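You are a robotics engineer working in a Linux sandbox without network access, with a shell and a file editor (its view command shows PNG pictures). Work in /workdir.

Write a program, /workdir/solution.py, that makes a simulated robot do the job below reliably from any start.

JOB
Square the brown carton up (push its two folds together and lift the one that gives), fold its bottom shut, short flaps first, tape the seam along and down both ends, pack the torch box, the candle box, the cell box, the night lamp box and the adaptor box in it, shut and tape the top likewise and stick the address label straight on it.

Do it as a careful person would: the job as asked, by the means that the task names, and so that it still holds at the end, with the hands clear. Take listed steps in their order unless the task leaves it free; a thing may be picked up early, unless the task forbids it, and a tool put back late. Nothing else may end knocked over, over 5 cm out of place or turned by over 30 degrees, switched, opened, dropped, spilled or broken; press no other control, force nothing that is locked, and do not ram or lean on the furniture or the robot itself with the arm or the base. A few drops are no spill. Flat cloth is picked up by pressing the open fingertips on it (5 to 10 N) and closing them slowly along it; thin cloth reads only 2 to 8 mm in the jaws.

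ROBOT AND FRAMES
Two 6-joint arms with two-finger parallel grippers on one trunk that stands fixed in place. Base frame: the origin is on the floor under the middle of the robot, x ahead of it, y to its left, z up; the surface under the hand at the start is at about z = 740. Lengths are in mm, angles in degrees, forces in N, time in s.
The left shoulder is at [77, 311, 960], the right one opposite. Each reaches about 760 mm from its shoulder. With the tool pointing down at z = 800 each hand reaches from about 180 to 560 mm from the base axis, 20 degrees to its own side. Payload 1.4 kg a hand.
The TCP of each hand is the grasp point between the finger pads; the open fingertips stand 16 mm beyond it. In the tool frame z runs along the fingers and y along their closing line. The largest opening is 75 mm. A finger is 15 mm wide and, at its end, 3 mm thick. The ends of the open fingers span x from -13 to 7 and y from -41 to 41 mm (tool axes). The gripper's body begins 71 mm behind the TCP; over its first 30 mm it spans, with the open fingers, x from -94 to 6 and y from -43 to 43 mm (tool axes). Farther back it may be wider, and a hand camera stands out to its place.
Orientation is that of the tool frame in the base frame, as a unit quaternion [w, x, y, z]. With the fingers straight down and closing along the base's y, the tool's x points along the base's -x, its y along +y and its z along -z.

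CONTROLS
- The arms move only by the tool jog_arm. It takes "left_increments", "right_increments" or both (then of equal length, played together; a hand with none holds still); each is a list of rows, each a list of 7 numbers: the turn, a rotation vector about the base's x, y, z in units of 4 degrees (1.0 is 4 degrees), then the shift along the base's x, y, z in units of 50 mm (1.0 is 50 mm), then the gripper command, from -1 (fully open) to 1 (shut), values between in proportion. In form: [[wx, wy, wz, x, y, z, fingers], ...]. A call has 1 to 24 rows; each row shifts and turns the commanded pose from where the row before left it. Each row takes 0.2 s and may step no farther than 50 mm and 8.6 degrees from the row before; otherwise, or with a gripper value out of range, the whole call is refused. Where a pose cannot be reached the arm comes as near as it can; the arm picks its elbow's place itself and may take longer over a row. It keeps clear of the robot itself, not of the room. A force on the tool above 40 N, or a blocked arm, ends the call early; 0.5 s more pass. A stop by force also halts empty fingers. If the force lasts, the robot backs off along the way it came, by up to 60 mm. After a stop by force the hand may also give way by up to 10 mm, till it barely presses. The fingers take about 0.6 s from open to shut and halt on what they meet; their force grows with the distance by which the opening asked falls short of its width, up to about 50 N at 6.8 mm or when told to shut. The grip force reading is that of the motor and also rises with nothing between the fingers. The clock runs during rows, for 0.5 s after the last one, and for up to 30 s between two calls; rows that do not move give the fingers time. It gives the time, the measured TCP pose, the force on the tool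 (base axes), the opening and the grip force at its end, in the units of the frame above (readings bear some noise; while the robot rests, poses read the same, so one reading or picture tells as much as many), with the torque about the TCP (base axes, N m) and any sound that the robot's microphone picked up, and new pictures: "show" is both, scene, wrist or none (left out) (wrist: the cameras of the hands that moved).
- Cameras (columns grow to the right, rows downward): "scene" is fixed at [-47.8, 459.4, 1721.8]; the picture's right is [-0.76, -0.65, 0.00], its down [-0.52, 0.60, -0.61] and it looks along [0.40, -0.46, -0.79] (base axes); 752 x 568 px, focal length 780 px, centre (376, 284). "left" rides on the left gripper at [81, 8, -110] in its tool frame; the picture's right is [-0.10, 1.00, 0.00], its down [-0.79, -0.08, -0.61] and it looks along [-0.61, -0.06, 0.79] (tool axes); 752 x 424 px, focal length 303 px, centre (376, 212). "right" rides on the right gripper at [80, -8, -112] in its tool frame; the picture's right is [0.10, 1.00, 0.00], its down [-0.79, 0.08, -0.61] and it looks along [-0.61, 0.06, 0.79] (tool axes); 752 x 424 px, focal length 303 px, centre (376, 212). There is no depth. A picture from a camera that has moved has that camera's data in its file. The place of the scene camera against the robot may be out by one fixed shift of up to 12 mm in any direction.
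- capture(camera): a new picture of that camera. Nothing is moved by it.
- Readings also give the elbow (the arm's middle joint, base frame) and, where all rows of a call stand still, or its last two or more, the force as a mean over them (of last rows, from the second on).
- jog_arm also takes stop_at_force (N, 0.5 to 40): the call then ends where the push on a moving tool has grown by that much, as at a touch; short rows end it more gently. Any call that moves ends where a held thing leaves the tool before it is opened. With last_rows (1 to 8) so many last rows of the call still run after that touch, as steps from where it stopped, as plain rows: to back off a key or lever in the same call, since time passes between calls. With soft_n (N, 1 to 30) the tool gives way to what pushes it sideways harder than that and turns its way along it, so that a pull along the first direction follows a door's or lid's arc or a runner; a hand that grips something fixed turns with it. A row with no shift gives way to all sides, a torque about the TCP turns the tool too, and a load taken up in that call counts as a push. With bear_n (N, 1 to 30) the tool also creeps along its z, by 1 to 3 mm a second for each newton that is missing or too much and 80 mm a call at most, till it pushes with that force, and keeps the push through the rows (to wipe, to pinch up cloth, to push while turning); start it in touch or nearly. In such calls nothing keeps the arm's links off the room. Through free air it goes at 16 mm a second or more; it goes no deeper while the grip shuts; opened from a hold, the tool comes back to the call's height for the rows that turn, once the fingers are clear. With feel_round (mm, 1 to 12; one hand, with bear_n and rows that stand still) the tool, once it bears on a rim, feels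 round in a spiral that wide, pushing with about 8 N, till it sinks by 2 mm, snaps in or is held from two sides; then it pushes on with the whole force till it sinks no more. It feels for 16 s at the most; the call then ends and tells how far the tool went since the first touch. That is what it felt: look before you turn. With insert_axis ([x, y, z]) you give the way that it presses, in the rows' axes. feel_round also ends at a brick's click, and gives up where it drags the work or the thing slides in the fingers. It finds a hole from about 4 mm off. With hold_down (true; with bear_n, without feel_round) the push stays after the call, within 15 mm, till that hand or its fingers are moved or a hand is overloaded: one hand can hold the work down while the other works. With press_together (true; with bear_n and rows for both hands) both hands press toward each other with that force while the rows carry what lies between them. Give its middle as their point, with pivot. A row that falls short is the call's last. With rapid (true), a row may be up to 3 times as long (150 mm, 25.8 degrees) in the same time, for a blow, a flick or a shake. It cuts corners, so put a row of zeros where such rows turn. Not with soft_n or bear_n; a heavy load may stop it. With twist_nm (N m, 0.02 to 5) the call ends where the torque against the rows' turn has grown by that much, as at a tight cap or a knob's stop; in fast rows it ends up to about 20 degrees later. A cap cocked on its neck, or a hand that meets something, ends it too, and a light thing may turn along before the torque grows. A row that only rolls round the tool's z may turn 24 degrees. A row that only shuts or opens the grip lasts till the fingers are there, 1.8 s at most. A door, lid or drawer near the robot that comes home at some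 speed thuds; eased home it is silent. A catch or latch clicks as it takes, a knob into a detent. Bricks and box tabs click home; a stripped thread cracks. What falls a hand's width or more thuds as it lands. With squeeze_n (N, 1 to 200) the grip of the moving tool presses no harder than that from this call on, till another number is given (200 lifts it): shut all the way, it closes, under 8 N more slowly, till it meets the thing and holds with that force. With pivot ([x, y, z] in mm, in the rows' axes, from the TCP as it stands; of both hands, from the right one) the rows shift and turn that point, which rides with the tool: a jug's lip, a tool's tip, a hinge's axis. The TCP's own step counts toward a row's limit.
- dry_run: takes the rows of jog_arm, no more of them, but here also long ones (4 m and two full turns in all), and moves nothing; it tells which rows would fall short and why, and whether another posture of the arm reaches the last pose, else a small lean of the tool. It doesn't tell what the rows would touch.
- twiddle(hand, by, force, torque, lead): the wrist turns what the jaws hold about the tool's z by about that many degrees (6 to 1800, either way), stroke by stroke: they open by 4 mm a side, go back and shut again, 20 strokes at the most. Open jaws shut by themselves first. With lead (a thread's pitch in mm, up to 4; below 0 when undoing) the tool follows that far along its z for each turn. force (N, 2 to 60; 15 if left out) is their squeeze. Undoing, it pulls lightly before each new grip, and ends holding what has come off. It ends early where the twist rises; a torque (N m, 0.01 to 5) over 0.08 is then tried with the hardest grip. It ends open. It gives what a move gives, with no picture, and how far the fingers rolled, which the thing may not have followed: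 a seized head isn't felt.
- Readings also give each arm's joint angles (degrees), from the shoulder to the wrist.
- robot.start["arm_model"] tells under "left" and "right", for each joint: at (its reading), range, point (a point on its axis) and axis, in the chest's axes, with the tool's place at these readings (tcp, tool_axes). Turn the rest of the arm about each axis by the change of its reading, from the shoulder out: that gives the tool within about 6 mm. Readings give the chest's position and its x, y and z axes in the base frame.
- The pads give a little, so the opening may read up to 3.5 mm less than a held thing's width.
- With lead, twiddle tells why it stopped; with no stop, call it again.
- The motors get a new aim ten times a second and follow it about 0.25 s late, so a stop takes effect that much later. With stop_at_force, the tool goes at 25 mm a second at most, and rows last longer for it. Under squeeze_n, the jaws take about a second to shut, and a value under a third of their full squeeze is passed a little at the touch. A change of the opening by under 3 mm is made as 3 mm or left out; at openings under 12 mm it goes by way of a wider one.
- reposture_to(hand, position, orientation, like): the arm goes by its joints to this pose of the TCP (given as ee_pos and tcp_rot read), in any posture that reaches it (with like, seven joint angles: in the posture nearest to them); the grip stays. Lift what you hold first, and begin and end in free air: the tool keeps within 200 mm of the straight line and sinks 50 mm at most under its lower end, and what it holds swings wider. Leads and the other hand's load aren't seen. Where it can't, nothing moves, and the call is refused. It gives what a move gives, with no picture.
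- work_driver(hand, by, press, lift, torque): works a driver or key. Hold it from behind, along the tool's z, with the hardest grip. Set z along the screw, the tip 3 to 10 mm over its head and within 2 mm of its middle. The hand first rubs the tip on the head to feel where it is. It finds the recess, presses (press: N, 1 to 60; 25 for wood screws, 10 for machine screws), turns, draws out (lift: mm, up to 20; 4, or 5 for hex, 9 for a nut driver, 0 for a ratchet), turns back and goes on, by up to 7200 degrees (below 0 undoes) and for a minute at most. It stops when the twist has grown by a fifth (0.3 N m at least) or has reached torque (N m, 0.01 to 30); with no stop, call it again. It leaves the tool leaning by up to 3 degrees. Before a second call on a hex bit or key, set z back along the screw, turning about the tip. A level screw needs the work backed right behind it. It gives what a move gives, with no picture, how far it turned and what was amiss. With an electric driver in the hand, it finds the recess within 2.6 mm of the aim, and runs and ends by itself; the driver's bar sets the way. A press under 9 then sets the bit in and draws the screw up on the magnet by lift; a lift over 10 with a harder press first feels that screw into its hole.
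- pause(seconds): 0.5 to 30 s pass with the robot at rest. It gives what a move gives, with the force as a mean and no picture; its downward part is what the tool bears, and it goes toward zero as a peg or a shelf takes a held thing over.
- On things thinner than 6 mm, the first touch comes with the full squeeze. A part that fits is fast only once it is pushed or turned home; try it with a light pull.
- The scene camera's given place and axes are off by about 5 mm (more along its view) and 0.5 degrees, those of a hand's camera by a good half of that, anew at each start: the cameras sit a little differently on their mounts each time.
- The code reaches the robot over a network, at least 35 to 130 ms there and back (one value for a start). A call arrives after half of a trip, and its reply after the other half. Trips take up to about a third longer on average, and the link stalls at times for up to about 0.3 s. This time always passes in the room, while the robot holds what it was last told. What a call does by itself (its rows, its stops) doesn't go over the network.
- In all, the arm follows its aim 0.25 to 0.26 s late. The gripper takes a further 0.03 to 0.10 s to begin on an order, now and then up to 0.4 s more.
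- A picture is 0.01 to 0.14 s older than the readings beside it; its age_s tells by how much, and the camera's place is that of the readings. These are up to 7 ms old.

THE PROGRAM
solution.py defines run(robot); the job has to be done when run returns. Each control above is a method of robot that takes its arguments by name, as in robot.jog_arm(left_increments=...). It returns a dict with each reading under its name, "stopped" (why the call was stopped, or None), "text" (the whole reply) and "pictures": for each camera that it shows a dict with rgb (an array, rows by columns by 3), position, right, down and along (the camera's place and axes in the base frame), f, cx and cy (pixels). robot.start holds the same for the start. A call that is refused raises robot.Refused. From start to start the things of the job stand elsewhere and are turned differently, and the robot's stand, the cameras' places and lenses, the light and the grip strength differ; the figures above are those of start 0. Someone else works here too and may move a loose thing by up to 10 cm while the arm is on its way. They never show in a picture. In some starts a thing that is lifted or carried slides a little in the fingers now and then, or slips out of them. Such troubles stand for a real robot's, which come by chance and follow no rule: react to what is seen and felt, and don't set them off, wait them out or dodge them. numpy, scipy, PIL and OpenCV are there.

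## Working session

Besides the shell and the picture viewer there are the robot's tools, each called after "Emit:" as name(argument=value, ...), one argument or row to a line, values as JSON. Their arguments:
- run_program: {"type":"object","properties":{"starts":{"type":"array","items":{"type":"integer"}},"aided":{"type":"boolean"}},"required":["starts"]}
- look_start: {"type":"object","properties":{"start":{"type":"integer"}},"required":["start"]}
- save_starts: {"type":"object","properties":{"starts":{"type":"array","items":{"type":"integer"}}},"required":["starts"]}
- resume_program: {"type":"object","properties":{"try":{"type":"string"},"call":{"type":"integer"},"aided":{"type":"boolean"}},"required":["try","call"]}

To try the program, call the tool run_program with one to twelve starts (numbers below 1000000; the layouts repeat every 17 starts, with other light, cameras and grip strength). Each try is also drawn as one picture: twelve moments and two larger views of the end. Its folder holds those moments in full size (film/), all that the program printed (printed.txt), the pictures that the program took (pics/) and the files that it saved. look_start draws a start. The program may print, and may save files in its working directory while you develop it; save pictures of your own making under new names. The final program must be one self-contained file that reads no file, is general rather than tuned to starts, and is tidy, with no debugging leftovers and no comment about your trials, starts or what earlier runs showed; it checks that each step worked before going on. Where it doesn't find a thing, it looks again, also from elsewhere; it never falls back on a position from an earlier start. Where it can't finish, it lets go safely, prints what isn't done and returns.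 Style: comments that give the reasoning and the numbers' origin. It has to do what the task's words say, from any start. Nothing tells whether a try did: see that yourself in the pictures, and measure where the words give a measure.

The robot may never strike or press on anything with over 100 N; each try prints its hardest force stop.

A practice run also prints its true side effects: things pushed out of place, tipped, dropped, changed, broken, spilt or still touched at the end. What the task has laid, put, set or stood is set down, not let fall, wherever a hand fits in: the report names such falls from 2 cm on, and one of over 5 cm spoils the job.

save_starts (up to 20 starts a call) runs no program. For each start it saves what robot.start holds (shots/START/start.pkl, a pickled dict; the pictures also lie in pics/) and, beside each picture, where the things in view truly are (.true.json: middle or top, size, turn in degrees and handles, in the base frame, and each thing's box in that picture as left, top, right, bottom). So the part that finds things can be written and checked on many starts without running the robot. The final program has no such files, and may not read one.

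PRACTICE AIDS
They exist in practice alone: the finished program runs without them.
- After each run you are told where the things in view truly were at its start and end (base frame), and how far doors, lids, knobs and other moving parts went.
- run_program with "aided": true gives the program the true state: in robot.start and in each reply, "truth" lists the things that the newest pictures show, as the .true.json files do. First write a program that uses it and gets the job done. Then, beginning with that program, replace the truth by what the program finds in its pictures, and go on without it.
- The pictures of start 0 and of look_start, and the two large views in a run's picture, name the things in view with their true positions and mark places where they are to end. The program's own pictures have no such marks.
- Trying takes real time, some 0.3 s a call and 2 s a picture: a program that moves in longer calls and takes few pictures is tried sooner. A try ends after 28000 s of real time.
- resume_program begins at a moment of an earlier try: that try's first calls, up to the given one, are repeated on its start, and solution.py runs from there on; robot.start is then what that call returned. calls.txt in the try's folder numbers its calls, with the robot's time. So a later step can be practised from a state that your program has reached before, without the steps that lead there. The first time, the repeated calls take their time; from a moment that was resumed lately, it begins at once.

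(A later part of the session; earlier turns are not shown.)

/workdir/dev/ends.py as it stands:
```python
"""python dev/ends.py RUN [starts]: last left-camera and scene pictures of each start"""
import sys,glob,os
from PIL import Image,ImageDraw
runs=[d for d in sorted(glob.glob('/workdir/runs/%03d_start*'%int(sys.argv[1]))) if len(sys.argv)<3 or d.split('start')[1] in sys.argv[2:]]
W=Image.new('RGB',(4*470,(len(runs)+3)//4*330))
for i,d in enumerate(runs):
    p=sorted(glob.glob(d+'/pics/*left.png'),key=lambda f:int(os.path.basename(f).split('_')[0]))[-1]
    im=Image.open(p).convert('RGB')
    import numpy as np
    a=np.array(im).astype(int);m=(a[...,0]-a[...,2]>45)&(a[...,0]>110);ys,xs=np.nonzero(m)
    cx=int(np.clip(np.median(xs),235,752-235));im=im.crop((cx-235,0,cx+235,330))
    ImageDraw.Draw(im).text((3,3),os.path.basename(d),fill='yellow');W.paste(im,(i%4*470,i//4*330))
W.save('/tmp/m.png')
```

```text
truly, at the start (base frame, mm): brown carton middle [410.0, 35.0, 742.0], turned -90.0 degrees; torch box middle [402.0, 399.0, 759.0], turned -8.0 degrees; brown carton inside top [365.0, 35.0, 818.0], turned -90.0 degrees; candle box middle [284.0, 288.0, 755.0], turned 93.0 degrees; cell box middle [648.0, 256.0, 752.0], turned -21.0 degrees; night lamp box middle [490.0, 240.0, 760.0], turned -4.0 degrees; adaptor box middle [606.0, 55.0, 760.0], turned -100.0 degrees; address label middle [630.0, -210.0, 815.0], turned -90.0 degrees; brown carton back bottom flap middle [321.0, -115.0, 751.0], turned to 0.0 degrees (shut 90.0, open 0.0); brown carton right bottom flap middle [325.0, -150.0, 744.0], turned to -0.0 degrees (shut 90.0, open 0.0); brown carton back wall middle [410.0, -115.0, 751.0], turned to 178.0 degrees (shut 90.0, open 0.0); brown carton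 right wall middle [410.0, -150.0, 744.0], turned to 2.0 degrees (shut 90.0, open 0.0); brown carton front bottom flap middle [321.0, 35.0, 742.0], turned to 0.0 degrees (shut 90.0, open 0.0); brown carton left bottom flap middle [325.0, 70.0, 748.0], turned to 0.0 degrees (shut 90.0, open 0.0); brown carton left wall middle [410.0, 70.0, 748.0], turned to 2.0 degrees (shut 90.0, open 0.0); brown carton back top flap middle [499.0, -115.0, 751.0], turned to 0.0 degrees (shut 90.0, open 0.0)
truly, at the end (base frame, mm): brown carton middle [475.0, 136.0, 792.0], turned -28.0 degrees; address label middle [438.0, 68.0, 845.0], turned -115.0 degrees; brown carton left top flap middle [378.0, 102.0, 839.0], turned to 90.0 degrees (shut 90.0, open 0.0); red tape gun middle [437.0, -352.0, 769.0], turned 2.0 degrees; brown carton front top flap middle [457.0, 102.0, 843.0], turned to 90.3 degrees (shut 90.0, open 0.0); brown carton left wall middle [343.0, 119.0, 792.0], turned to 87.6 degrees (shut 90.0, open 0.0); leaking battery middle [375.0, 530.0, 771.0], turned -90.0 degrees; brown carton back top flap middle [427.0, 31.0, 843.0], turned to 90.3 degrees (shut 90.0, open 0.0); lantern hood middle [455.0, 680.0, 874.0], turned -90.0 degrees; scrap tray middle [525.0, 515.0, 755.0], turned -93.0 degrees; brown carton right top flap middle [506.0, 31.0, 839.0], turned to 90.0 degrees (shut 90.0, open 0.0); lantern globe middle [455.0, 680.0, 834.0], turned -90.0 degrees
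truly, parts that move: brown carton back bottom flap turns from 90 (shut) to 0 (open) degrees: 0 at the start, -14.8 to 90.4 on the way, 90 at the end; brown carton right bottom flap turns from 90 (shut) to 0 (open) degrees: -0 at the start, -1.3 to 150.2 on the way, 89.7 at the end; brown carton back wall turns from 90 (shut) to 0 (open) degrees: 178 at the start, 45 to 178 on the way, 92.4 at the end; brown carton right wall turns from 90 (shut) to 0 (open) degrees: 2 at the start, 2 to 135 on the way, 87.6 at the end; brown carton front bottom flap turns from 90 (shut) to 0 (open) degrees: 0 at the start, -2.9 to 90.4 on the way, 90 at the end; brown carton left bottom flap turns from 90 (shut) to 0 (open) degrees: 0 at the start, 0 to 144.3 on the way, 89.7 at the end; brown carton left wall turns from 90 (shut) to 0 (open) degrees: 2 at the start, 2 to 96.2 on the way, 87.6 at the end; brown carton back top flap turns from 90 (shut) to 0 (open) degrees: 0 at the start, -5 to 90.3 on the way, 90.3 at the end

start 210: the program ran to its end; ended at 1290 s after 814 calls; force stops 0; side effects: none; picture: runs/080_start210/film.png
truly, at the start (base frame, mm): brown carton middle [321.0, -77.0, 742.0], turned -100.0 degrees; torch box middle [348.0, 267.0, 759.0], turned 23.0 degrees; brown carton inside top [277.0, -70.0, 818.0], turned -100.0 degrees; candle box middle [276.0, 131.0, 755.0], turned 118.0 degrees; cell box middle [535.0, 255.0, 752.0], turned 121.0 degrees; night lamp box middle [479.0, 121.0, 760.0], turned 17.0 degrees; adaptor box middle [550.0, -137.0, 760.0], turned 76.0 degrees; address label middle [560.0, -283.0, 815.0], turned -107.0 degrees; lantern hood middle [405.0, 580.0, 874.0], turned -90.0 degrees; leaking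 battery middle [325.0, 430.0, 771.0], turned -90.0 degrees; lantern globe middle [405.0, 580.0, 834.0], turned -90.0 degrees; reflector middle [405.0, 580.0, 820.0], turned -90.0 degrees; lamp unit middle [405.0, 580.0, 821.0], turned -90.0 degrees; screw collar middle [405.0, 580.0, 797.0], turned -90.0 degrees; red tape gun middle [429.0, -466.0, 769.0], turned -6.0 degrees; lantern base middle [405.0, 580.0, 766.0], turned -90.0 degrees
truly, at the end (base frame, mm): brown carton middle [479.0, 120.0, 792.0], turned -27.0 degrees; address label middle [448.0, 53.0, 845.0], turned -116.0 degrees; lantern hood middle [405.0, 580.0, 874.0], turned -90.0 degrees; leaking battery middle [325.0, 430.0, 771.0], turned -90.0 degrees; lantern globe middle [405.0, 580.0, 834.0], turned -90.0 degrees; brown carton left top flap middle [382.0, 86.0, 838.0], turned to 91.7 degrees (shut 90.0, open 0.0); reflector middle [405.0, 580.0, 820.0], turned -90.0 degrees; red tape gun middle [431.0, -465.0, 769.0], turned -6.0 degrees; lamp unit middle [405.0, 580.0, 821.0], turned -90.0 degrees; brown carton front top flap middle [462.0, 86.0, 843.0], turned to 90.3 degrees (shut 90.0, open 0.0); scrap tray middle [475.0, 415.0, 755.0], turned -93.0 degrees; brown carton left wall middle [347.0, 102.0, 792.0], turned to 87.4 degrees (shut 90.0, open 0.0); screw collar middle [405.0, 580.0, 797.0], turned -90.0 degrees; label feeder middle [585.0, -291.0, 777.0], turned -107.0 degrees; lantern base middle [405.0, 580.0, 766.0], turned -90.0 degrees; brown carton back top flap middle [432.0, 15.0, 843.0], turned to 90.3 degrees (shut 90.0, open 0.0)
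truly, parts that move: brown carton right wall turns from 90 (shut) to 0 (open) degrees: 2 at the start, 2 to 135 on the way, 87.4 at the end; brown carton right top flap turns from 90 (shut) to 0 (open) degrees: -0 at the start, -2.6 to 100.7 on the way, 90 at the end; brown carton right bottom flap turns from 90 (shut) to 0 (open) degrees: -0 at the start, -0 to 154.6 on the way, 89.7 at the end; brown carton back wall turns from 90 (shut) to 0 (open) degrees: 178 at the start, 45 to 178 on the way, 92.6 at the end; brown carton back top flap turns from 90 (shut) to 0 (open) degrees: 0 at the start, -3 to 90.4 on the way, 90.3 at the end; brown carton back bottom flap turns from 90 (shut) to 0 (open) degrees: 0 at the start, -13.1 to 90.4 on the way, 90 at the end; brown carton left bottom flap turns from 90 (shut) to 0 (open) degrees: 0 at the start, 0 to 149 on the way, 89.7 at the end; brown carton left wall turns from 90 (shut) to 0 (open) degrees: 2 at the start, 2 to 100.9 on the way, 87.4 at the end

start 211: the program ran to its end; ended at 1592 s after 913 calls; force stops 0; side effects: none; picture: runs/080_start211/film.png
truly, at the start (base frame, mm): brown carton middle [459.0, -157.0, 742.0], turned -89.0 degrees; torch box middle [555.0, 4.0, 759.0], turned -3.0 degrees; brown carton inside top [414.0, -158.0, 818.0], turned -89.0 degrees; candle box middle [373.0, 42.0, 755.0], turned 155.0 degrees; cell box middle [548.0, 123.0, 752.0], turned 152.0 degrees; night lamp box middle [455.0, 157.0, 760.0], turned -102.0 degrees; adaptor box middle [703.0, 127.0, 760.0], turned -91.0 degrees; address label middle [688.0, -383.0, 815.0], turned -102.0 degrees; lantern hood middle [505.0, 480.0, 874.0], turned -90.0 degrees; leaking battery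 middle [425.0, 330.0, 771.0], turned -90.0 degrees; lantern globe middle [505.0, 480.0, 834.0], turned -90.0 degrees; reflector middle [505.0, 480.0, 820.0], turned -90.0 degrees; lamp unit middle [505.0, 480.0, 821.0], turned -90.0 degrees; screw collar middle [505.0, 480.0, 797.0], turned -90.0 degrees; lantern base middle [505.0, 480.0, 766.0], turned -90.0 degrees; brown carton right bottom flap middle [376.0, -343.0, 744.0], turned to -0.0 degrees (shut 90.0, open 0.0)
truly, at the end (base frame, mm): brown carton middle [475.0, 154.0, 792.0], turned -28.0 degrees; candle box middle [490.0, 97.0, 762.0], turned -27.0 degrees; cell box middle [634.0, 68.0, 752.0], turned 141.0 degrees; night lamp box middle [296.0, -43.0, 760.0], turned -92.0 degrees; adaptor box middle [703.0, 127.0, 760.0], turned -91.0 degrees; address label middle [688.0, -383.0, 815.0], turned -102.0 degrees; brown carton left top flap middle [343.0, 138.0, 877.0], turned to -1.0 degrees (shut 90.0, open 0.0); lantern hood middle [505.0, 480.0, 874.0], turned -90.0 degrees; brown carton front top flap middle [476.0, 155.0, 881.0], turned to -1.3 degrees (shut 90.0, open 0.0); lantern globe middle [505.0, 480.0, 834.0], turned -90.0 degrees; reflector middle [505.0, 480.0, 820.0], turned -90.0 degrees; lamp unit middle [505.0, 480.0, 821.0], turned -90.0 degrees; brown carton left wall middle [343.0, 137.0, 792.0], turned to 87.4 degrees (shut 90.0, open 0.0); screw collar middle [505.0, 480.0, 797.0], turned -90.0 degrees; red tape gun middle [399.0, -480.0, 769.0], turned -100.0 degrees; brown carton back top flap middle [409.0, 15.0, 881.0], turned to -0.3 degrees (shut 90.0, open 0.0)
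truly, parts that move: brown carton right bottom flap turns from 90 (shut) to 0 (open) degrees: -0 at the start, -0.4 to 161.2 on the way, 90 at the end; brown carton back bottom flap turns from 90 (shut) to 0 (open) degrees: 0 at the start, -6.5 to 90.5 on the way, 90.4 at the end; brown carton right wall turns from 90 (shut) to 0 (open) degrees: 2 at the start, 2 to 134.8 on the way, 87.4 at the end; brown carton back wall turns from 90 (shut) to 0 (open) degrees: 178 at the start, 45.2 to 178 on the way, 92.6 at the end; brown carton front bottom flap turns from 90 (shut) to 0 (open) degrees: 0 at the start, -5.2 to 90.4 on the way, 90.3 at the end; brown carton back top flap turns from 90 (shut) to 0 (open) degrees: 0 at the start, -0.3 to 3.5 on the way, -0.3 at the end; brown carton right top flap turns from 90 (shut) to 0 (open) degrees: -0 at the start, -1.4 to 1.1 on the way, -1.4 at the end; brown carton left bottom flap turns from 90 (shut) to 0 (open) degrees: 0 at the start, 0 to 169.7 on the way, 90.8 at the end

start 212: the program ran to its end; ended at 1163 s after 803 calls; force stops 0; side effects: none; picture: runs/080_start212/film.png
truly, at the start (base frame, mm): torch box middle [354.0, 309.0, 759.0], turned 134.0 degrees; brown carton inside top [393.0, 43.0, 818.0], turned -119.0 degrees; candle box middle [325.0, 206.0, 755.0], turned -2.0 degrees; cell box middle [480.0, 302.0, 752.0], turned -168.0 degrees; night lamp box middle [574.0, 205.0, 760.0], turned -175.0 degrees; adaptor box middle [624.0, 298.0, 760.0], turned -56.0 degrees; address label middle [601.0, -161.0, 815.0], turned -85.0 degrees; red tape gun middle [420.0, -335.0, 769.0], turned -11.0 degrees; brown carton left bottom flap middle [374.0, 93.0, 748.0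], turned to 0.0 degrees (shut 90.0, open 0.0); brown carton front bottom flap middle [354.0, 64.0, 742.0], turned to 0.0 degrees (shut 90.0, open 0.0); brown carton right top flap middle [418.0, -182.0, 744.0], turned to -0.0 degrees (shut 90.0, open 0.0); brown carton right wall middle [344.0, -141.0, 744.0], turned to 2.0 degrees (shut 90.0, open 0.0); brown carton back top flap middle [438.0, -153.0, 751.0], turned to 0.0 degrees (shut 90.0, open 0.0); brown carton left wall middle [449.0, 52.0, 748.0], turned to 2.0 degrees (shut 90.0, open 0.0); brown carton back wall middle [360.0, -110.0, 751.0], turned to 178.0 degrees (shut 90.0, open 0.0); brown carton right bottom flap middle [269.0, -100.0, 744.0], turned to -0.0 degrees (shut 90.0, open 0.0)
truly, at the end (base frame, mm): brown carton middle [417.0, 8.0, 792.0], turned 154.0 degrees; night lamp box middle [483.0, 15.0, 805.0], turned 156.0 degrees; adaptor box middle [524.0, 76.0, 799.0], turned -22.0 degrees; address label middle [601.0, -161.0, 815.0], turned -85.0 degrees; brown carton back top flap middle [466.0, 121.0, 866.0], turned to 53.3 degrees (shut 90.0, open 0.0); brown carton right top flap middle [383.0, 112.0, 839.0], turned to 90.3 degrees (shut 90.0, open 0.0); leaking battery middle [375.0, 530.0, 771.0], turned -90.0 degrees; brown carton right wall middle [348.0, 128.0, 792.0], turned to 87.5 degrees (shut 90.0, open 0.0); red tape gun middle [568.0, -285.0, 801.0], turned -101.0 degrees; brown carton back wall middle [480.0, 148.0, 792.0], turned to 92.5 degrees (shut 90.0, open 0.0); brown carton front top flap middle [431.0, 35.0, 866.0], turned to 52.4 degrees (shut 90.0, open 0.0); lantern hood middle [455.0, 680.0, 874.0], turned -90.0 degrees; scrap tray middle [525.0, 515.0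, 755.0], turned -93.0 degrees; brown carton left top flap middle [514.0, 44.0, 840.0], turned to 88.7 degrees (shut 90.0, open 0.0); lantern globe middle [455.0, 680.0, 834.0], turned -90.0 degrees; reflector middle [455.0, 680.0, 820.0], turned -90.0 degrees
truly, parts that move: brown carton left bottom flap turns from 90 (shut) to 0 (open) degrees: 0 at the start, 0 to 156.9 on the way, 89.7 at the end; brown carton front bottom flap turns from 90 (shut) to 0 (open) degrees: 0 at the start, -13.4 to 90.4 on the way, 90 at the end; brown carton right top flap turns from 90 (shut) to 0 (open) degrees: -0 at the start, -0 to 149.6 on the way, 90.3 at the end; brown carton right wall turns from 90 (shut) to 0 (open) degrees: 2 at the start, 2 to 135 on the way, 87.5 at the end; brown carton back top flap turns from 90 (shut) to 0 (open) degrees: 0 at the start, -1.3 to 90.4 on the way, 53.3 at the end; brown carton left wall turns from 90 (shut) to 0 (open) degrees: 2 at the start, 2 to 100 on the way, 87.5 at the end; brown carton back wall turns from 90 (shut) to 0 (open) degrees: 178 at the start, 45 to 178 on the way, 92.5 at the end; brown carton right bottom flap turns from 90 (shut) to 0 (open) degrees: -0 at the start, -4.7 to 142.3 on the way, 89.7 at the end

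start 213: the program ran to its end; ended at 1327 s after 900 calls; force stops 0; side effects: none; picture: runs/080_start213/film.png
truly, at the start (base frame, mm): brown carton middle [360.0, -115.0, 742.0], turned -90.0 degrees; torch box middle [267.0, 222.0, 759.0], turned -105.0 degrees; brown carton inside top [315.0, -115.0, 818.0], turned -90.0 degrees; candle box middle [271.0, 74.0, 755.0], turned 72.0 degrees; cell box middle [409.0, 175.0, 752.0], turned -121.0 degrees; night lamp box middle [531.0, 195.0, 760.0], turned 128.0 degrees; adaptor box middle [480.0, 59.0, 760.0], turned -140.0 degrees; address label middle [580.0, -360.0, 815.0], turned -90.0 degrees; lantern hood middle [405.0, 530.0, 874.0], turned -90.0 degrees; lantern globe middle [405.0, 530.0, 834.0], turned -90.0 degrees; reflector middle [405.0, 530.0, 820.0], turned -90.0 degrees; lamp unit middle [405.0, 530.0, 821.0], turned -90.0 degrees; leaking battery middle [325.0, 380.0, 771.0], turned -90.0 degrees; screw collar middle [405.0, 530.0, 797.0], turned -90.0 degrees; brown carton back bottom flap middle [271.0, -265.0, 751.0], turned to 0.0 degrees (shut 90.0, open 0.0); brown carton front bottom flap middle [271.0, -115.0, 742.0], turned to 0.0 degrees (shut 90.0, open 0.0)
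truly, at the end (base frame, mm): brown carton middle [410.0, 1.0, 792.0], turned 151.0 degrees; address label middle [448.0, 66.0, 845.0], turned -122.0 degrees; lantern hood middle [405.0, 530.0, 874.0], turned -90.0 degrees; leaking battery middle [325.0, 380.0, 771.0], turned -90.0 degrees; lantern globe middle [405.0, 530.0, 834.0], turned -90.0 degrees; reflector middle [405.0, 530.0, 820.0], turned -90.0 degrees; lamp unit middle [405.0, 530.0, 821.0], turned -90.0 degrees; brown carton right top flap middle [382.0, 107.0, 839.0], turned to 90.0 degrees (shut 90.0, open 0.0); screw collar middle [405.0, 530.0, 797.0], turned -90.0 degrees; red tape gun middle [389.0, -500.0, 769.0], turned 2.0 degrees; brown carton back top flap middle [461.0, 105.0, 843.0], turned to 90.3 degrees (shut 90.0, open 0.0); brown carton right wall middle [348.0, 125.0, 792.0], turned to 87.4 degrees (shut 90.0, open 0.0); scrap tray middle [475.0, 365.0, 755.0], turned -93.0 degrees; lantern base middle [405.0, 530.0, 766.0], turned -90.0 degrees; brown carton back wall middle [480.0, 138.0, 792.0], turned to 92.6 degrees (shut 90.0, open 0.0); brown carton front top flap middle [429.0, 34.0, 843.0], turned to 90.3 degrees (shut 90.0, open 0.0)
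truly, parts that move: brown carton back bottom flap turns from 90 (shut) to 0 (open) degrees: 0 at the start, -8.5 to 90.4 on the way, 90 at the end; brown carton front bottom flap turns from 90 (shut) to 0 (open) degrees: 0 at the start, -6.6 to 90.3 on the way, 90 at the end; brown carton left bottom flap turns from 90 (shut) to 0 (open) degrees: 0 at the start, 0 to 149.5 on the way, 89.7 at the end; brown carton back wall turns from 90 (shut) to 0 (open) degrees: 178 at the start, 45.5 to 178 on the way, 92.6 at the end; brown carton right bottom flap turns from 90 (shut) to 0 (open) degrees: -0 at the start, -1.1 to 146 on the way, 89.7 at the end; brown carton left wall turns from 90 (shut) to 0 (open) degrees: 2 at the start, 2 to 134.3 on the way, 87.4 at the end; brown carton right wall turns from 90 (shut) to 0 (open) degrees: 2 at the start, 2 to 134.5 on the way, 87.4 at the end; brown carton right top flap turns from 90 (shut) to 0 (open) degrees: -0 at the start, -0 to 147.2 on the way, 90 at the end

start 214: the program ran to its end; ended at 1204 s after 798 calls; force stops 0; side effects: none; picture: runs/080_start214/film.png
truly, at the start (base frame, mm): brown carton middle [377.0, -77.0, 742.0], turned -84.0 degrees; torch box middle [500.0, 255.0, 759.0], turned 158.0 degrees; brown carton inside top [333.0, -81.0, 818.0], turned -84.0 degrees; candle box middle [376.0, 134.0, 755.0], turned 164.0 degrees; cell box middle [605.0, 89.0, 752.0], turned -116.0 degrees; night lamp box middle [671.0, 215.0, 760.0], turned -164.0 degrees; adaptor box middle [597.0, -139.0, 760.0], turned -12.0 degrees; address label middle [677.0, -294.0, 815.0], turned -78.0 degrees; brown carton front bottom flap middle [289.0, -85.0, 742.0], turned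 to 0.0 degrees (shut 90.0, open 0.0); brown carton left bottom flap middle [289.0, -50.0, 748.0], turned to 0.0 degrees (shut 90.0, open 0.0); brown carton left wall middle [374.0, -42.0, 748.0], turned to 2.0 degrees (shut 90.0, open 0.0); brown carton back bottom flap middle [303.0, -234.0, 751.0], turned to 0.0 degrees (shut 90.0, open 0.0); brown carton back wall middle [392.0, -226.0, 751.0], turned to 178.0 degrees (shut 90.0, open 0.0); brown carton right bottom flap middle [311.0, -269.0, 744.0], turned to -0.0 degrees (shut 90.0, open 0.0); brown carton right wall middle [395.0, -261.0, 744.0], turned to 2.0 degrees (shut 90.0, open 0.0); brown carton left top flap middle [458.0, -33.0, 748.0], turned to 0.0 degrees (shut 90.0, open 0.0)
truly, at the end (base frame, mm): brown carton middle [417.0, -12.0, 792.0], turned 152.0 degrees; address label middle [452.0, 61.0, 846.0], turned -117.0 degrees; leaking battery middle [425.0, 430.0, 771.0], turned -90.0 degrees; lantern hood middle [505.0, 580.0, 874.0], turned -90.0 degrees; brown carton right top flap middle [386.0, 93.0, 837.0], turned to 92.5 degrees (shut 90.0, open 0.0); brown carton back top flap middle [466.0, 92.0, 843.0], turned to 90.3 degrees (shut 90.0, open 0.0); brown carton right wall middle [352.0, 110.0, 792.0], turned to 87.8 degrees (shut 90.0, open 0.0); lantern globe middle [505.0, 580.0, 834.0], turned -90.0 degrees; reflector middle [505.0, 580.0, 820.0], turned -90.0 degrees; lamp unit middle [505.0, 580.0, 821.0], turned -90.0 degrees; brown carton back wall middle [484.0, 126.0, 792.0], turned to 92.2 degrees (shut 90.0, open 0.0); screw collar middle [505.0, 580.0, 797.0], turned -90.0 degrees; brown carton front top flap middle [435.0, 22.0, 843.0], turned to 90.3 degrees (shut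 90.0, open 0.0); scrap tray middle [575.0, 415.0, 755.0], turned -93.0 degrees; red tape gun middle [546.0, -460.0, 769.0], turned -3.0 degrees; lantern base middle [505.0, 580.0, 766.0], turned -90.0 degrees
truly, parts that move: brown carton front bottom flap turns from 90 (shut) to 0 (open) degrees: 0 at the start, -4 to 90.4 on the way, 90 at the end; brown carton left bottom flap turns from 90 (shut) to 0 (open) degrees: 0 at the start, 0 to 145.8 on the way, 89.7 at the end; brown carton left wall turns from 90 (shut) to 0 (open) degrees: 2 at the start, 2 to 135 on the way, 87.8 at the end; brown carton back bottom flap turns from 90 (shut) to 0 (open) degrees: 0 at the start, -8.1 to 90.4 on the way, 90 at the end; brown carton back wall turns from 90 (shut) to 0 (open) degrees: 178 at the start, 45 to 178 on the way, 92.2 at the end; brown carton right bottom flap turns from 90 (shut) to 0 (open) degrees: -0 at the start, -0 to 150 on the way, 89.7 at the end; brown carton right wall turns from 90 (shut) to 0 (open) degrees: 2 at the start, 2 to 135 on the way, 87.8 at the end; brown carton left top flap turns from 90 (shut) to 0 (open) degrees: 0 at the start, -2.2 to 101 on the way, 90 at the end

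start 215: the program ran to its end; ended at 1563 s after 1051 calls; force stops 0; side effects: none; picture: runs/080_start215/film.png
truly, at the start (base frame, mm): brown carton middle [460.0, -15.0, 742.0], turned -90.0 degrees; torch box middle [384.0, 353.0, 759.0], turned 42.0 degrees; brown carton inside top [415.0, -15.0, 818.0], turned -90.0 degrees; candle box middle [386.0, 142.0, 755.0], turned -165.0 degrees; cell box middle [592.0, 301.0, 752.0], turned -104.0 degrees; night lamp box middle [641.0, 46.0, 760.0], turned -143.0 degrees; adaptor box middle [696.0, 241.0, 760.0], turned -77.0 degrees; address label middle [680.0, -260.0, 815.0], turned -90.0 degrees; brown carton back bottom flap middle [371.0, -165.0, 751.0], turned to 0.0 degrees (shut 90.0, open 0.0); brown carton front bottom flap middle [371.0, -15.0, 742.0], turned to 0.0 degrees (shut 90.0, open 0.0); leaking battery middle [425.0, 480.0, 771.0], turned -90.0 degrees; brown carton left bottom flap middle [375.0, 20.0, 748.0], turned to 0.0 degrees (shut 90.0, open 0.0); brown carton right bottom flap middle [375.0, -200.0, 744.0], turned to -0.0 degrees (shut 90.0, open 0.0); lantern hood middle [505.0, 630.0, 874.0], turned -90.0 degrees; brown carton back wall middle [460.0, -165.0, 751.0], turned to 178.0 degrees (shut 90.0, open 0.0); brown carton left wall middle [460.0, 20.0, 748.0], turned to 2.0 degrees (shut 90.0, open 0.0)
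truly, at the end (base frame, mm): brown carton middle [473.0, 137.0, 792.0], turned -26.0 degrees; address label middle [439.0, 72.0, 845.0], turned -114.0 degrees; brown carton left top flap middle [373.0, 100.0, 837.0], turned to 93.1 degrees (shut 90.0, open 0.0); leaking battery middle [425.0, 480.0, 771.0], turned -90.0 degrees; brown carton front top flap middle [456.0, 103.0, 843.0], turned to 90.3 degrees (shut 90.0, open 0.0); red tape gun middle [490.0, -400.0, 769.0], turned 2.0 degrees; brown carton left wall middle [339.0, 116.0, 792.0], turned to 89.9 degrees (shut 90.0, open 0.0); lantern hood middle [505.0, 630.0, 874.0], turned -90.0 degrees; brown carton back top flap middle [423.0, 33.0, 843.0], turned to 90.3 degrees (shut 90.0, open 0.0); lantern globe middle [505.0, 630.0, 834.0], turned -90.0 degrees; brown carton right top flap middle [506.0, 36.0, 839.0], turned to 90.0 degrees (shut 90.0, open 0.0); reflector middle [505.0, 630.0, 820.0], turned -90.0 degrees; lamp unit middle [505.0, 630.0, 821.0], turned -90.0 degrees
truly, parts that move: brown carton back bottom flap turns from 90 (shut) to 0 (open) degrees: 0 at the start, -9.1 to 90.4 on the way, 90 at the end; brown carton front bottom flap turns from 90 (shut) to 0 (open) degrees: 0 at the start, -1.5 to 90.4 on the way, 90 at the end; brown carton left bottom flap turns from 90 (shut) to 0 (open) degrees: 0 at the start, 0 to 145 on the way, 89.7 at the end; brown carton right bottom flap turns from 90 (shut) to 0 (open) degrees: -0 at the start, -1.3 to 151.3 on the way, 89.7 at the end; brown carton back wall turns from 90 (shut) to 0 (open) degrees: 178 at the start, 45 to 178 on the way, 90.1 at the end; brown carton left wall turns from 90 (shut) to 0 (open) degrees: 2 at the start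, 2 to 101 on the way, 89.9 at the end; brown carton right wall turns from 90 (shut) to 0 (open) degrees: 2 at the start, 2 to 135 on the way, 89.9 at the end; brown carton right top flap turns from 90 (shut) to 0 (open) degrees: -0 at the start, -3.6 to 100.8 on the way, 90 at the end

start 219: the program ran to its end; ended at 1291 s after 863 calls; force stops 0; side effects: none; picture: runs/080_start219/film.png
truly, at the start (base frame, mm): brown carton middle [377.0, -132.0, 742.0], turned -66.0 degrees; torch box middle [413.0, 134.0, 759.0], turned -179.0 degrees; brown carton inside top [336.0, -150.0, 818.0], turned -66.0 degrees; candle box middle [378.0, 43.0, 755.0], turned -175.0 degrees; cell box middle [525.0, 52.0, 752.0], turned -87.0 degrees; night lamp box middle [578.0, 183.0, 760.0], turned -48.0 degrees; adaptor box middle [612.0, -37.0, 760.0], turned -125.0 degrees; address label middle [650.0, -359.0, 815.0], turned -83.0 degrees; brown carton back bottom flap middle [358.0, -305.0, 751.0], turned to 0.0 degrees (shut 90.0, open 0.0); brown carton front bottom flap middle [296.0, -168.0, 742.0], turned to 0.0 degrees (shut 90.0, open 0.0); brown carton left bottom flap middle [285.0, -135.0, 748.0], turned to 0.0 degrees (shut 90.0, open 0.0); brown carton right bottom flap middle [376.0, -335.0, 744.0], turned to -0.0 degrees (shut 90.0, open 0.0); brown carton back wall middle [439.0, -268.0, 751.0], turned to 178.0 degrees (shut 90.0, open 0.0); brown carton left wall middle [363.0, -100.0, 748.0], turned to 2.0 degrees (shut 90.0, open 0.0); brown carton left top flap middle [440.0, -65.0, 748.0], turned to 0.0 degrees (shut 90.0, open 0.0); brown carton back top flap middle [520.0, -232.0, 751.0], turned to 0.0 degrees (shut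 90.0, open 0.0)
truly, at the end (base frame, mm): brown carton middle [410.0, -15.0, 792.0], turned 150.0 degrees; address label middle [448.0, 61.0, 845.0], turned -118.0 degrees; lantern hood middle [455.0, 530.0, 874.0], turned -90.0 degrees; leaking battery middle [375.0, 380.0, 771.0], turned -90.0 degrees; lantern globe middle [455.0, 530.0, 834.0], turned -90.0 degrees; reflector middle [455.0, 530.0, 820.0], turned -90.0 degrees; lamp unit middle [455.0, 530.0, 821.0], turned -90.0 degrees; brown carton right top flap middle [382.0, 91.0, 839.0], turned to 90.6 degrees (shut 90.0, open 0.0); screw collar middle [455.0, 530.0, 797.0], turned -90.0 degrees; brown carton back top flap middle [462.0, 89.0, 843.0], turned to 90.3 degrees (shut 90.0, open 0.0); brown carton right wall middle [348.0, 109.0, 792.0], turned to 87.4 degrees (shut 90.0, open 0.0); scrap tray middle [525.0, 365.0, 755.0], turned -93.0 degrees; brown carton back wall middle [481.0, 122.0, 792.0], turned to 92.6 degrees (shut 90.0, open 0.0); lantern base middle [455.0, 530.0, 766.0], turned -90.0 degrees; brown carton front top flap middle [429.0, 18.0, 843.0], turned to 90.3 degrees (shut 90.0, open 0.0); brown carton left top flap middle [509.0, 16.0, 839.0], turned to 90.0 degrees (shut 90.0, open 0.0)
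truly, parts that move: brown carton back bottom flap turns from 90 (shut) to 0 (open) degrees: 0 at the start, -7.7 to 90.3 on the way, 90 at the end; brown carton front bottom flap turns from 90 (shut) to 0 (open) degrees: 0 at the start, -5.6 to 90.3 on the way, 90 at the end; brown carton left bottom flap turns from 90 (shut) to 0 (open) degrees: 0 at the start, 0 to 147.5 on the way, 89.7 at the end; brown carton right bottom flap turns from 90 (shut) to 0 (open) degrees: -0 at the start, -0 to 145.8 on the way, 89.7 at the end; brown carton back wall turns from 90 (shut) to 0 (open) degrees: 178 at the start, 45 to 178 on the way, 92.6 at the end; brown carton left wall turns from 90 (shut) to 0 (open) degrees: 2 at the start, 2 to 103.6 on the way, 87.4 at the end; brown carton left top flap turns from 90 (shut) to 0 (open) degrees: 0 at the start, -4.1 to 94.4 on the way, 90 at the end; brown carton back top flap turns from 90 (shut) to 0 (open) degrees: 0 at the start, -2.9 to 90.4 on the way, 90.3 at the end

start 220: the program ran to its end; ended at 1577 s after 993 calls; force stops 1, the hardest at 40 N; side effects: none; picture: runs/080_start220/film.png
truly, at the start (base frame, mm): brown carton middle [510.0, -115.0, 742.0], turned -90.0 degrees; torch box middle [398.0, 259.0, 759.0], turned 34.0 degrees; brown carton inside top [465.0, -115.0, 818.0], turned -90.0 degrees; candle box middle [586.0, 135.0, 755.0], turned -74.0 degrees; cell box middle [710.0, 148.0, 752.0], turned -31.0 degrees; night lamp box middle [556.0, 259.0, 760.0], turned 3.0 degrees; adaptor box middle [691.0, -37.0, 760.0], turned -101.0 degrees; address label middle [730.0, -360.0, 815.0], turned -90.0 degrees; brown carton front bottom flap middle [421.0,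 -115.0, 742.0], turned to 0.0 degrees (shut 90.0, open 0.0); brown carton back bottom flap middle [421.0, -265.0, 751.0], turned to 0.0 degrees (shut 90.0, open 0.0); brown carton left bottom flap middle [425.0, -80.0, 748.0], turned to 0.0 degrees (shut 90.0, open 0.0); brown carton right bottom flap middle [425.0, -300.0, 744.0], turned to -0.0 degrees (shut 90.0, open 0.0); brown carton back wall middle [510.0, -265.0, 751.0], turned to 178.0 degrees (shut 90.0, open 0.0); brown carton left wall middle [510.0, -80.0, 748.0], turned to 2.0 degrees (shut 90.0, open 0.0); brown carton right wall middle [510.0, -300.0, 744.0], turned to 2.0 degrees (shut 90.0, open 0.0); leaking battery middle [475.0, 380.0, 771.0], turned -90.0 degrees
truly, at the end (base frame, mm): brown carton middle [417.0, 32.0, 792.0], turned 156.0 degrees; address label middle [449.0, 106.0, 845.0], turned -113.0 degrees; brown carton right top flap middle [378.0, 135.0, 837.0], turned to 93.2 degrees (shut 90.0, open 0.0); brown carton back top flap middle [457.0, 140.0, 843.0], turned to 90.3 degrees (shut 90.0, open 0.0); brown carton right wall middle [342.0, 149.0, 792.0], turned to 87.4 degrees (shut 90.0, open 0.0); leaking battery middle [475.0, 380.0, 771.0], turned -90.0 degrees; brown carton back wall middle [472.0, 175.0, 792.0], turned to 92.6 degrees (shut 90.0, open 0.0); lantern hood middle [555.0, 530.0, 874.0], turned -90.0 degrees; brown carton front top flap middle [432.0, 67.0, 843.0], turned to 90.3 degrees (shut 90.0, open 0.0); lantern globe middle [555.0, 530.0, 834.0], turned -90.0 degrees; reflector middle [555.0, 530.0, 820.0], turned -90.0 degrees; lamp unit middle [555.0, 530.0, 821.0], turned -90.0 degrees; brown carton left top flap middle [511.0, 73.0, 839.0],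 turned to 90.0 degrees (shut 90.0, open 0.0); screw collar middle [555.0, 530.0, 797.0], turned -90.0 degrees; red tape gun middle [544.0, -504.0, 769.0], turned 3.0 degrees
truly, parts that move: brown carton front bottom flap turns from 90 (shut) to 0 (open) degrees: 0 at the start, -2.7 to 90.3 on the way, 90 at the end; brown carton back bottom flap turns from 90 (shut) to 0 (open) degrees: 0 at the start, -6.8 to 90.3 on the way, 90 at the end; brown carton left bottom flap turns from 90 (shut) to 0 (open) degrees: 0 at the start, -0.4 to 149.3 on the way, 89.7 at the end; brown carton right bottom flap turns from 90 (shut) to 0 (open) degrees: -0 at the start, -0.4 to 150.4 on the way, 89.7 at the end; brown carton back wall turns from 90 (shut) to 0 (open) degrees: 178 at the start, 45 to 178 on the way, 92.6 at the end; brown carton left wall turns from 90 (shut) to 0 (open) degrees: 2 at the start, 2 to 102.8 on the way, 87.4 at the end; brown carton right wall turns from 90 (shut) to 0 (open) degrees: 2 at the start, 2 to 135 on the way, 87.4 at the end; brown carton front top flap turns from 90 (shut) to 0 (open) degrees: 0 at the start, -21.1 to 90.4 on the way, 90.3 at the end
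```

```bash
cd /workdir; for n in 205 207 208 209 210 211 212 213 214 215 219 220; do echo "#### $n"; awk '/^==/{st=$2} /TROUBLE/{print NR" "st": "$0}' runs/080_start$n/out.txt | cut -c1-120; done; python dev/ends.py 80
```

```text
#### 205
87 0: !! TROUBLE stopped in row 6 (left hand): the held thing left the tool; the commanded pose is now the measured one
269 3: !! TROUBLE the tape does not hold the flaps
#### 207
140 3: !! TROUBLE stopped in row 6 (right hand): the held thing left the tool; the commanded pose is now the measured on
217 6: !! TROUBLE stopped in row 4 (left hand): the held thing left the tool; the commanded pose is now the measured one
409 12: !! TROUBLE the tape has a gap
420 12: !! TROUBLE stopped in row 8 (right hand): the held thing left the tool; the commanded pose is now the measured o
#### 208
84 0: !! TROUBLE the carton has been moved
100 0: !! TROUBLE stopped in row 7 (right hand): the held thing left the tool; the commanded pose is now the measured on
109 0: !! TROUBLE the carton has been moved
123 0: !! TROUBLE the carton has been moved
132 0: !! TROUBLE the carton has been moved
141 0: !! TROUBLE the carton has been moved
150 0: !! TROUBLE the carton has been moved
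159 0: !! TROUBLE the carton has been moved
168 0: !! TROUBLE the carton has been moved
180 0: !! TROUBLE stopped in row 3 (right hand): the held thing left the tool; the commanded pose is now the measured on
193 0: !! TROUBLE the carton has been moved
223 0: !! TROUBLE the carton has been moved
284 2: !! TROUBLE a flap jams
631 16: !! TROUBLE the carton has been moved
#### 209
#### 210
#### 211
31 0: !! TROUBLE stopped in row 4 (left hand): the held thing left the tool; the commanded pose is now the measured one
85 0: !! TROUBLE stopped in row 7 (right hand): the held thing left the tool; the commanded pose is now the measured one
130 2: !! TROUBLE a flap jams
146 2: !! TROUBLE a flap jams
318 6: !! TROUBLE stopped in row 4 (left hand): the held thing left the tool; the commanded pose is now the measured one
375 8: !! TROUBLE no room to move the cell box
394 8: !! TROUBLE no room to move the cell box
418 8: !! TROUBLE no room to move the cell box
430 8: !! TROUBLE no room to move the cell box
454 8: !! TROUBLE no room to move the cell box
478 8: !! TROUBLE no room to move the cell box
502 8: !! TROUBLE no room to move the cell box
526 8: !! TROUBLE no room to move the cell box
#### 212
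363 12: !! TROUBLE stopped in row 9 (right hand): the held thing left the tool; the commanded pose is now the measured o
384 12: !! TROUBLE the gun has been moved
397 12: !! TROUBLE the gun can't be found
410 12: !! TROUBLE the gun can't be found
423 12: !! TROUBLE no room to move the gun
444 12: !! TROUBLE the gun has been moved
#### 213
145 2: !! TROUBLE a flap sprang open again
420 12: !! TROUBLE the tape has a gap
#### 214
37 0: !! TROUBLE the candle box has been moved
#### 215
100 0: !! TROUBLE stopped in row 8 (right hand): the held thing left the tool; the commanded pose is now the measured on
203 2: !! TROUBLE a flap sprang open again
368 9: !! TROUBLE stopped in row 4 (left hand): the held thing left the tool; the commanded pose is now the measured one
398 10: !! TROUBLE stopped in row 4 (left hand): the held thing left the tool; the commanded pose is now the measured on
#### 219
273 8: !! TROUBLE the cell box has been moved
#### 220
46 0: !! TROUBLE stopped in row 2 (left hand): the force on the tool passed its limit at 40 N (the readings are from aft
101 0: !! TROUBLE stopped in row 5 (right hand): the held thing left the tool; the commanded pose is now the measured on
397 11: !! TROUBLE no room to fold the flaps
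```

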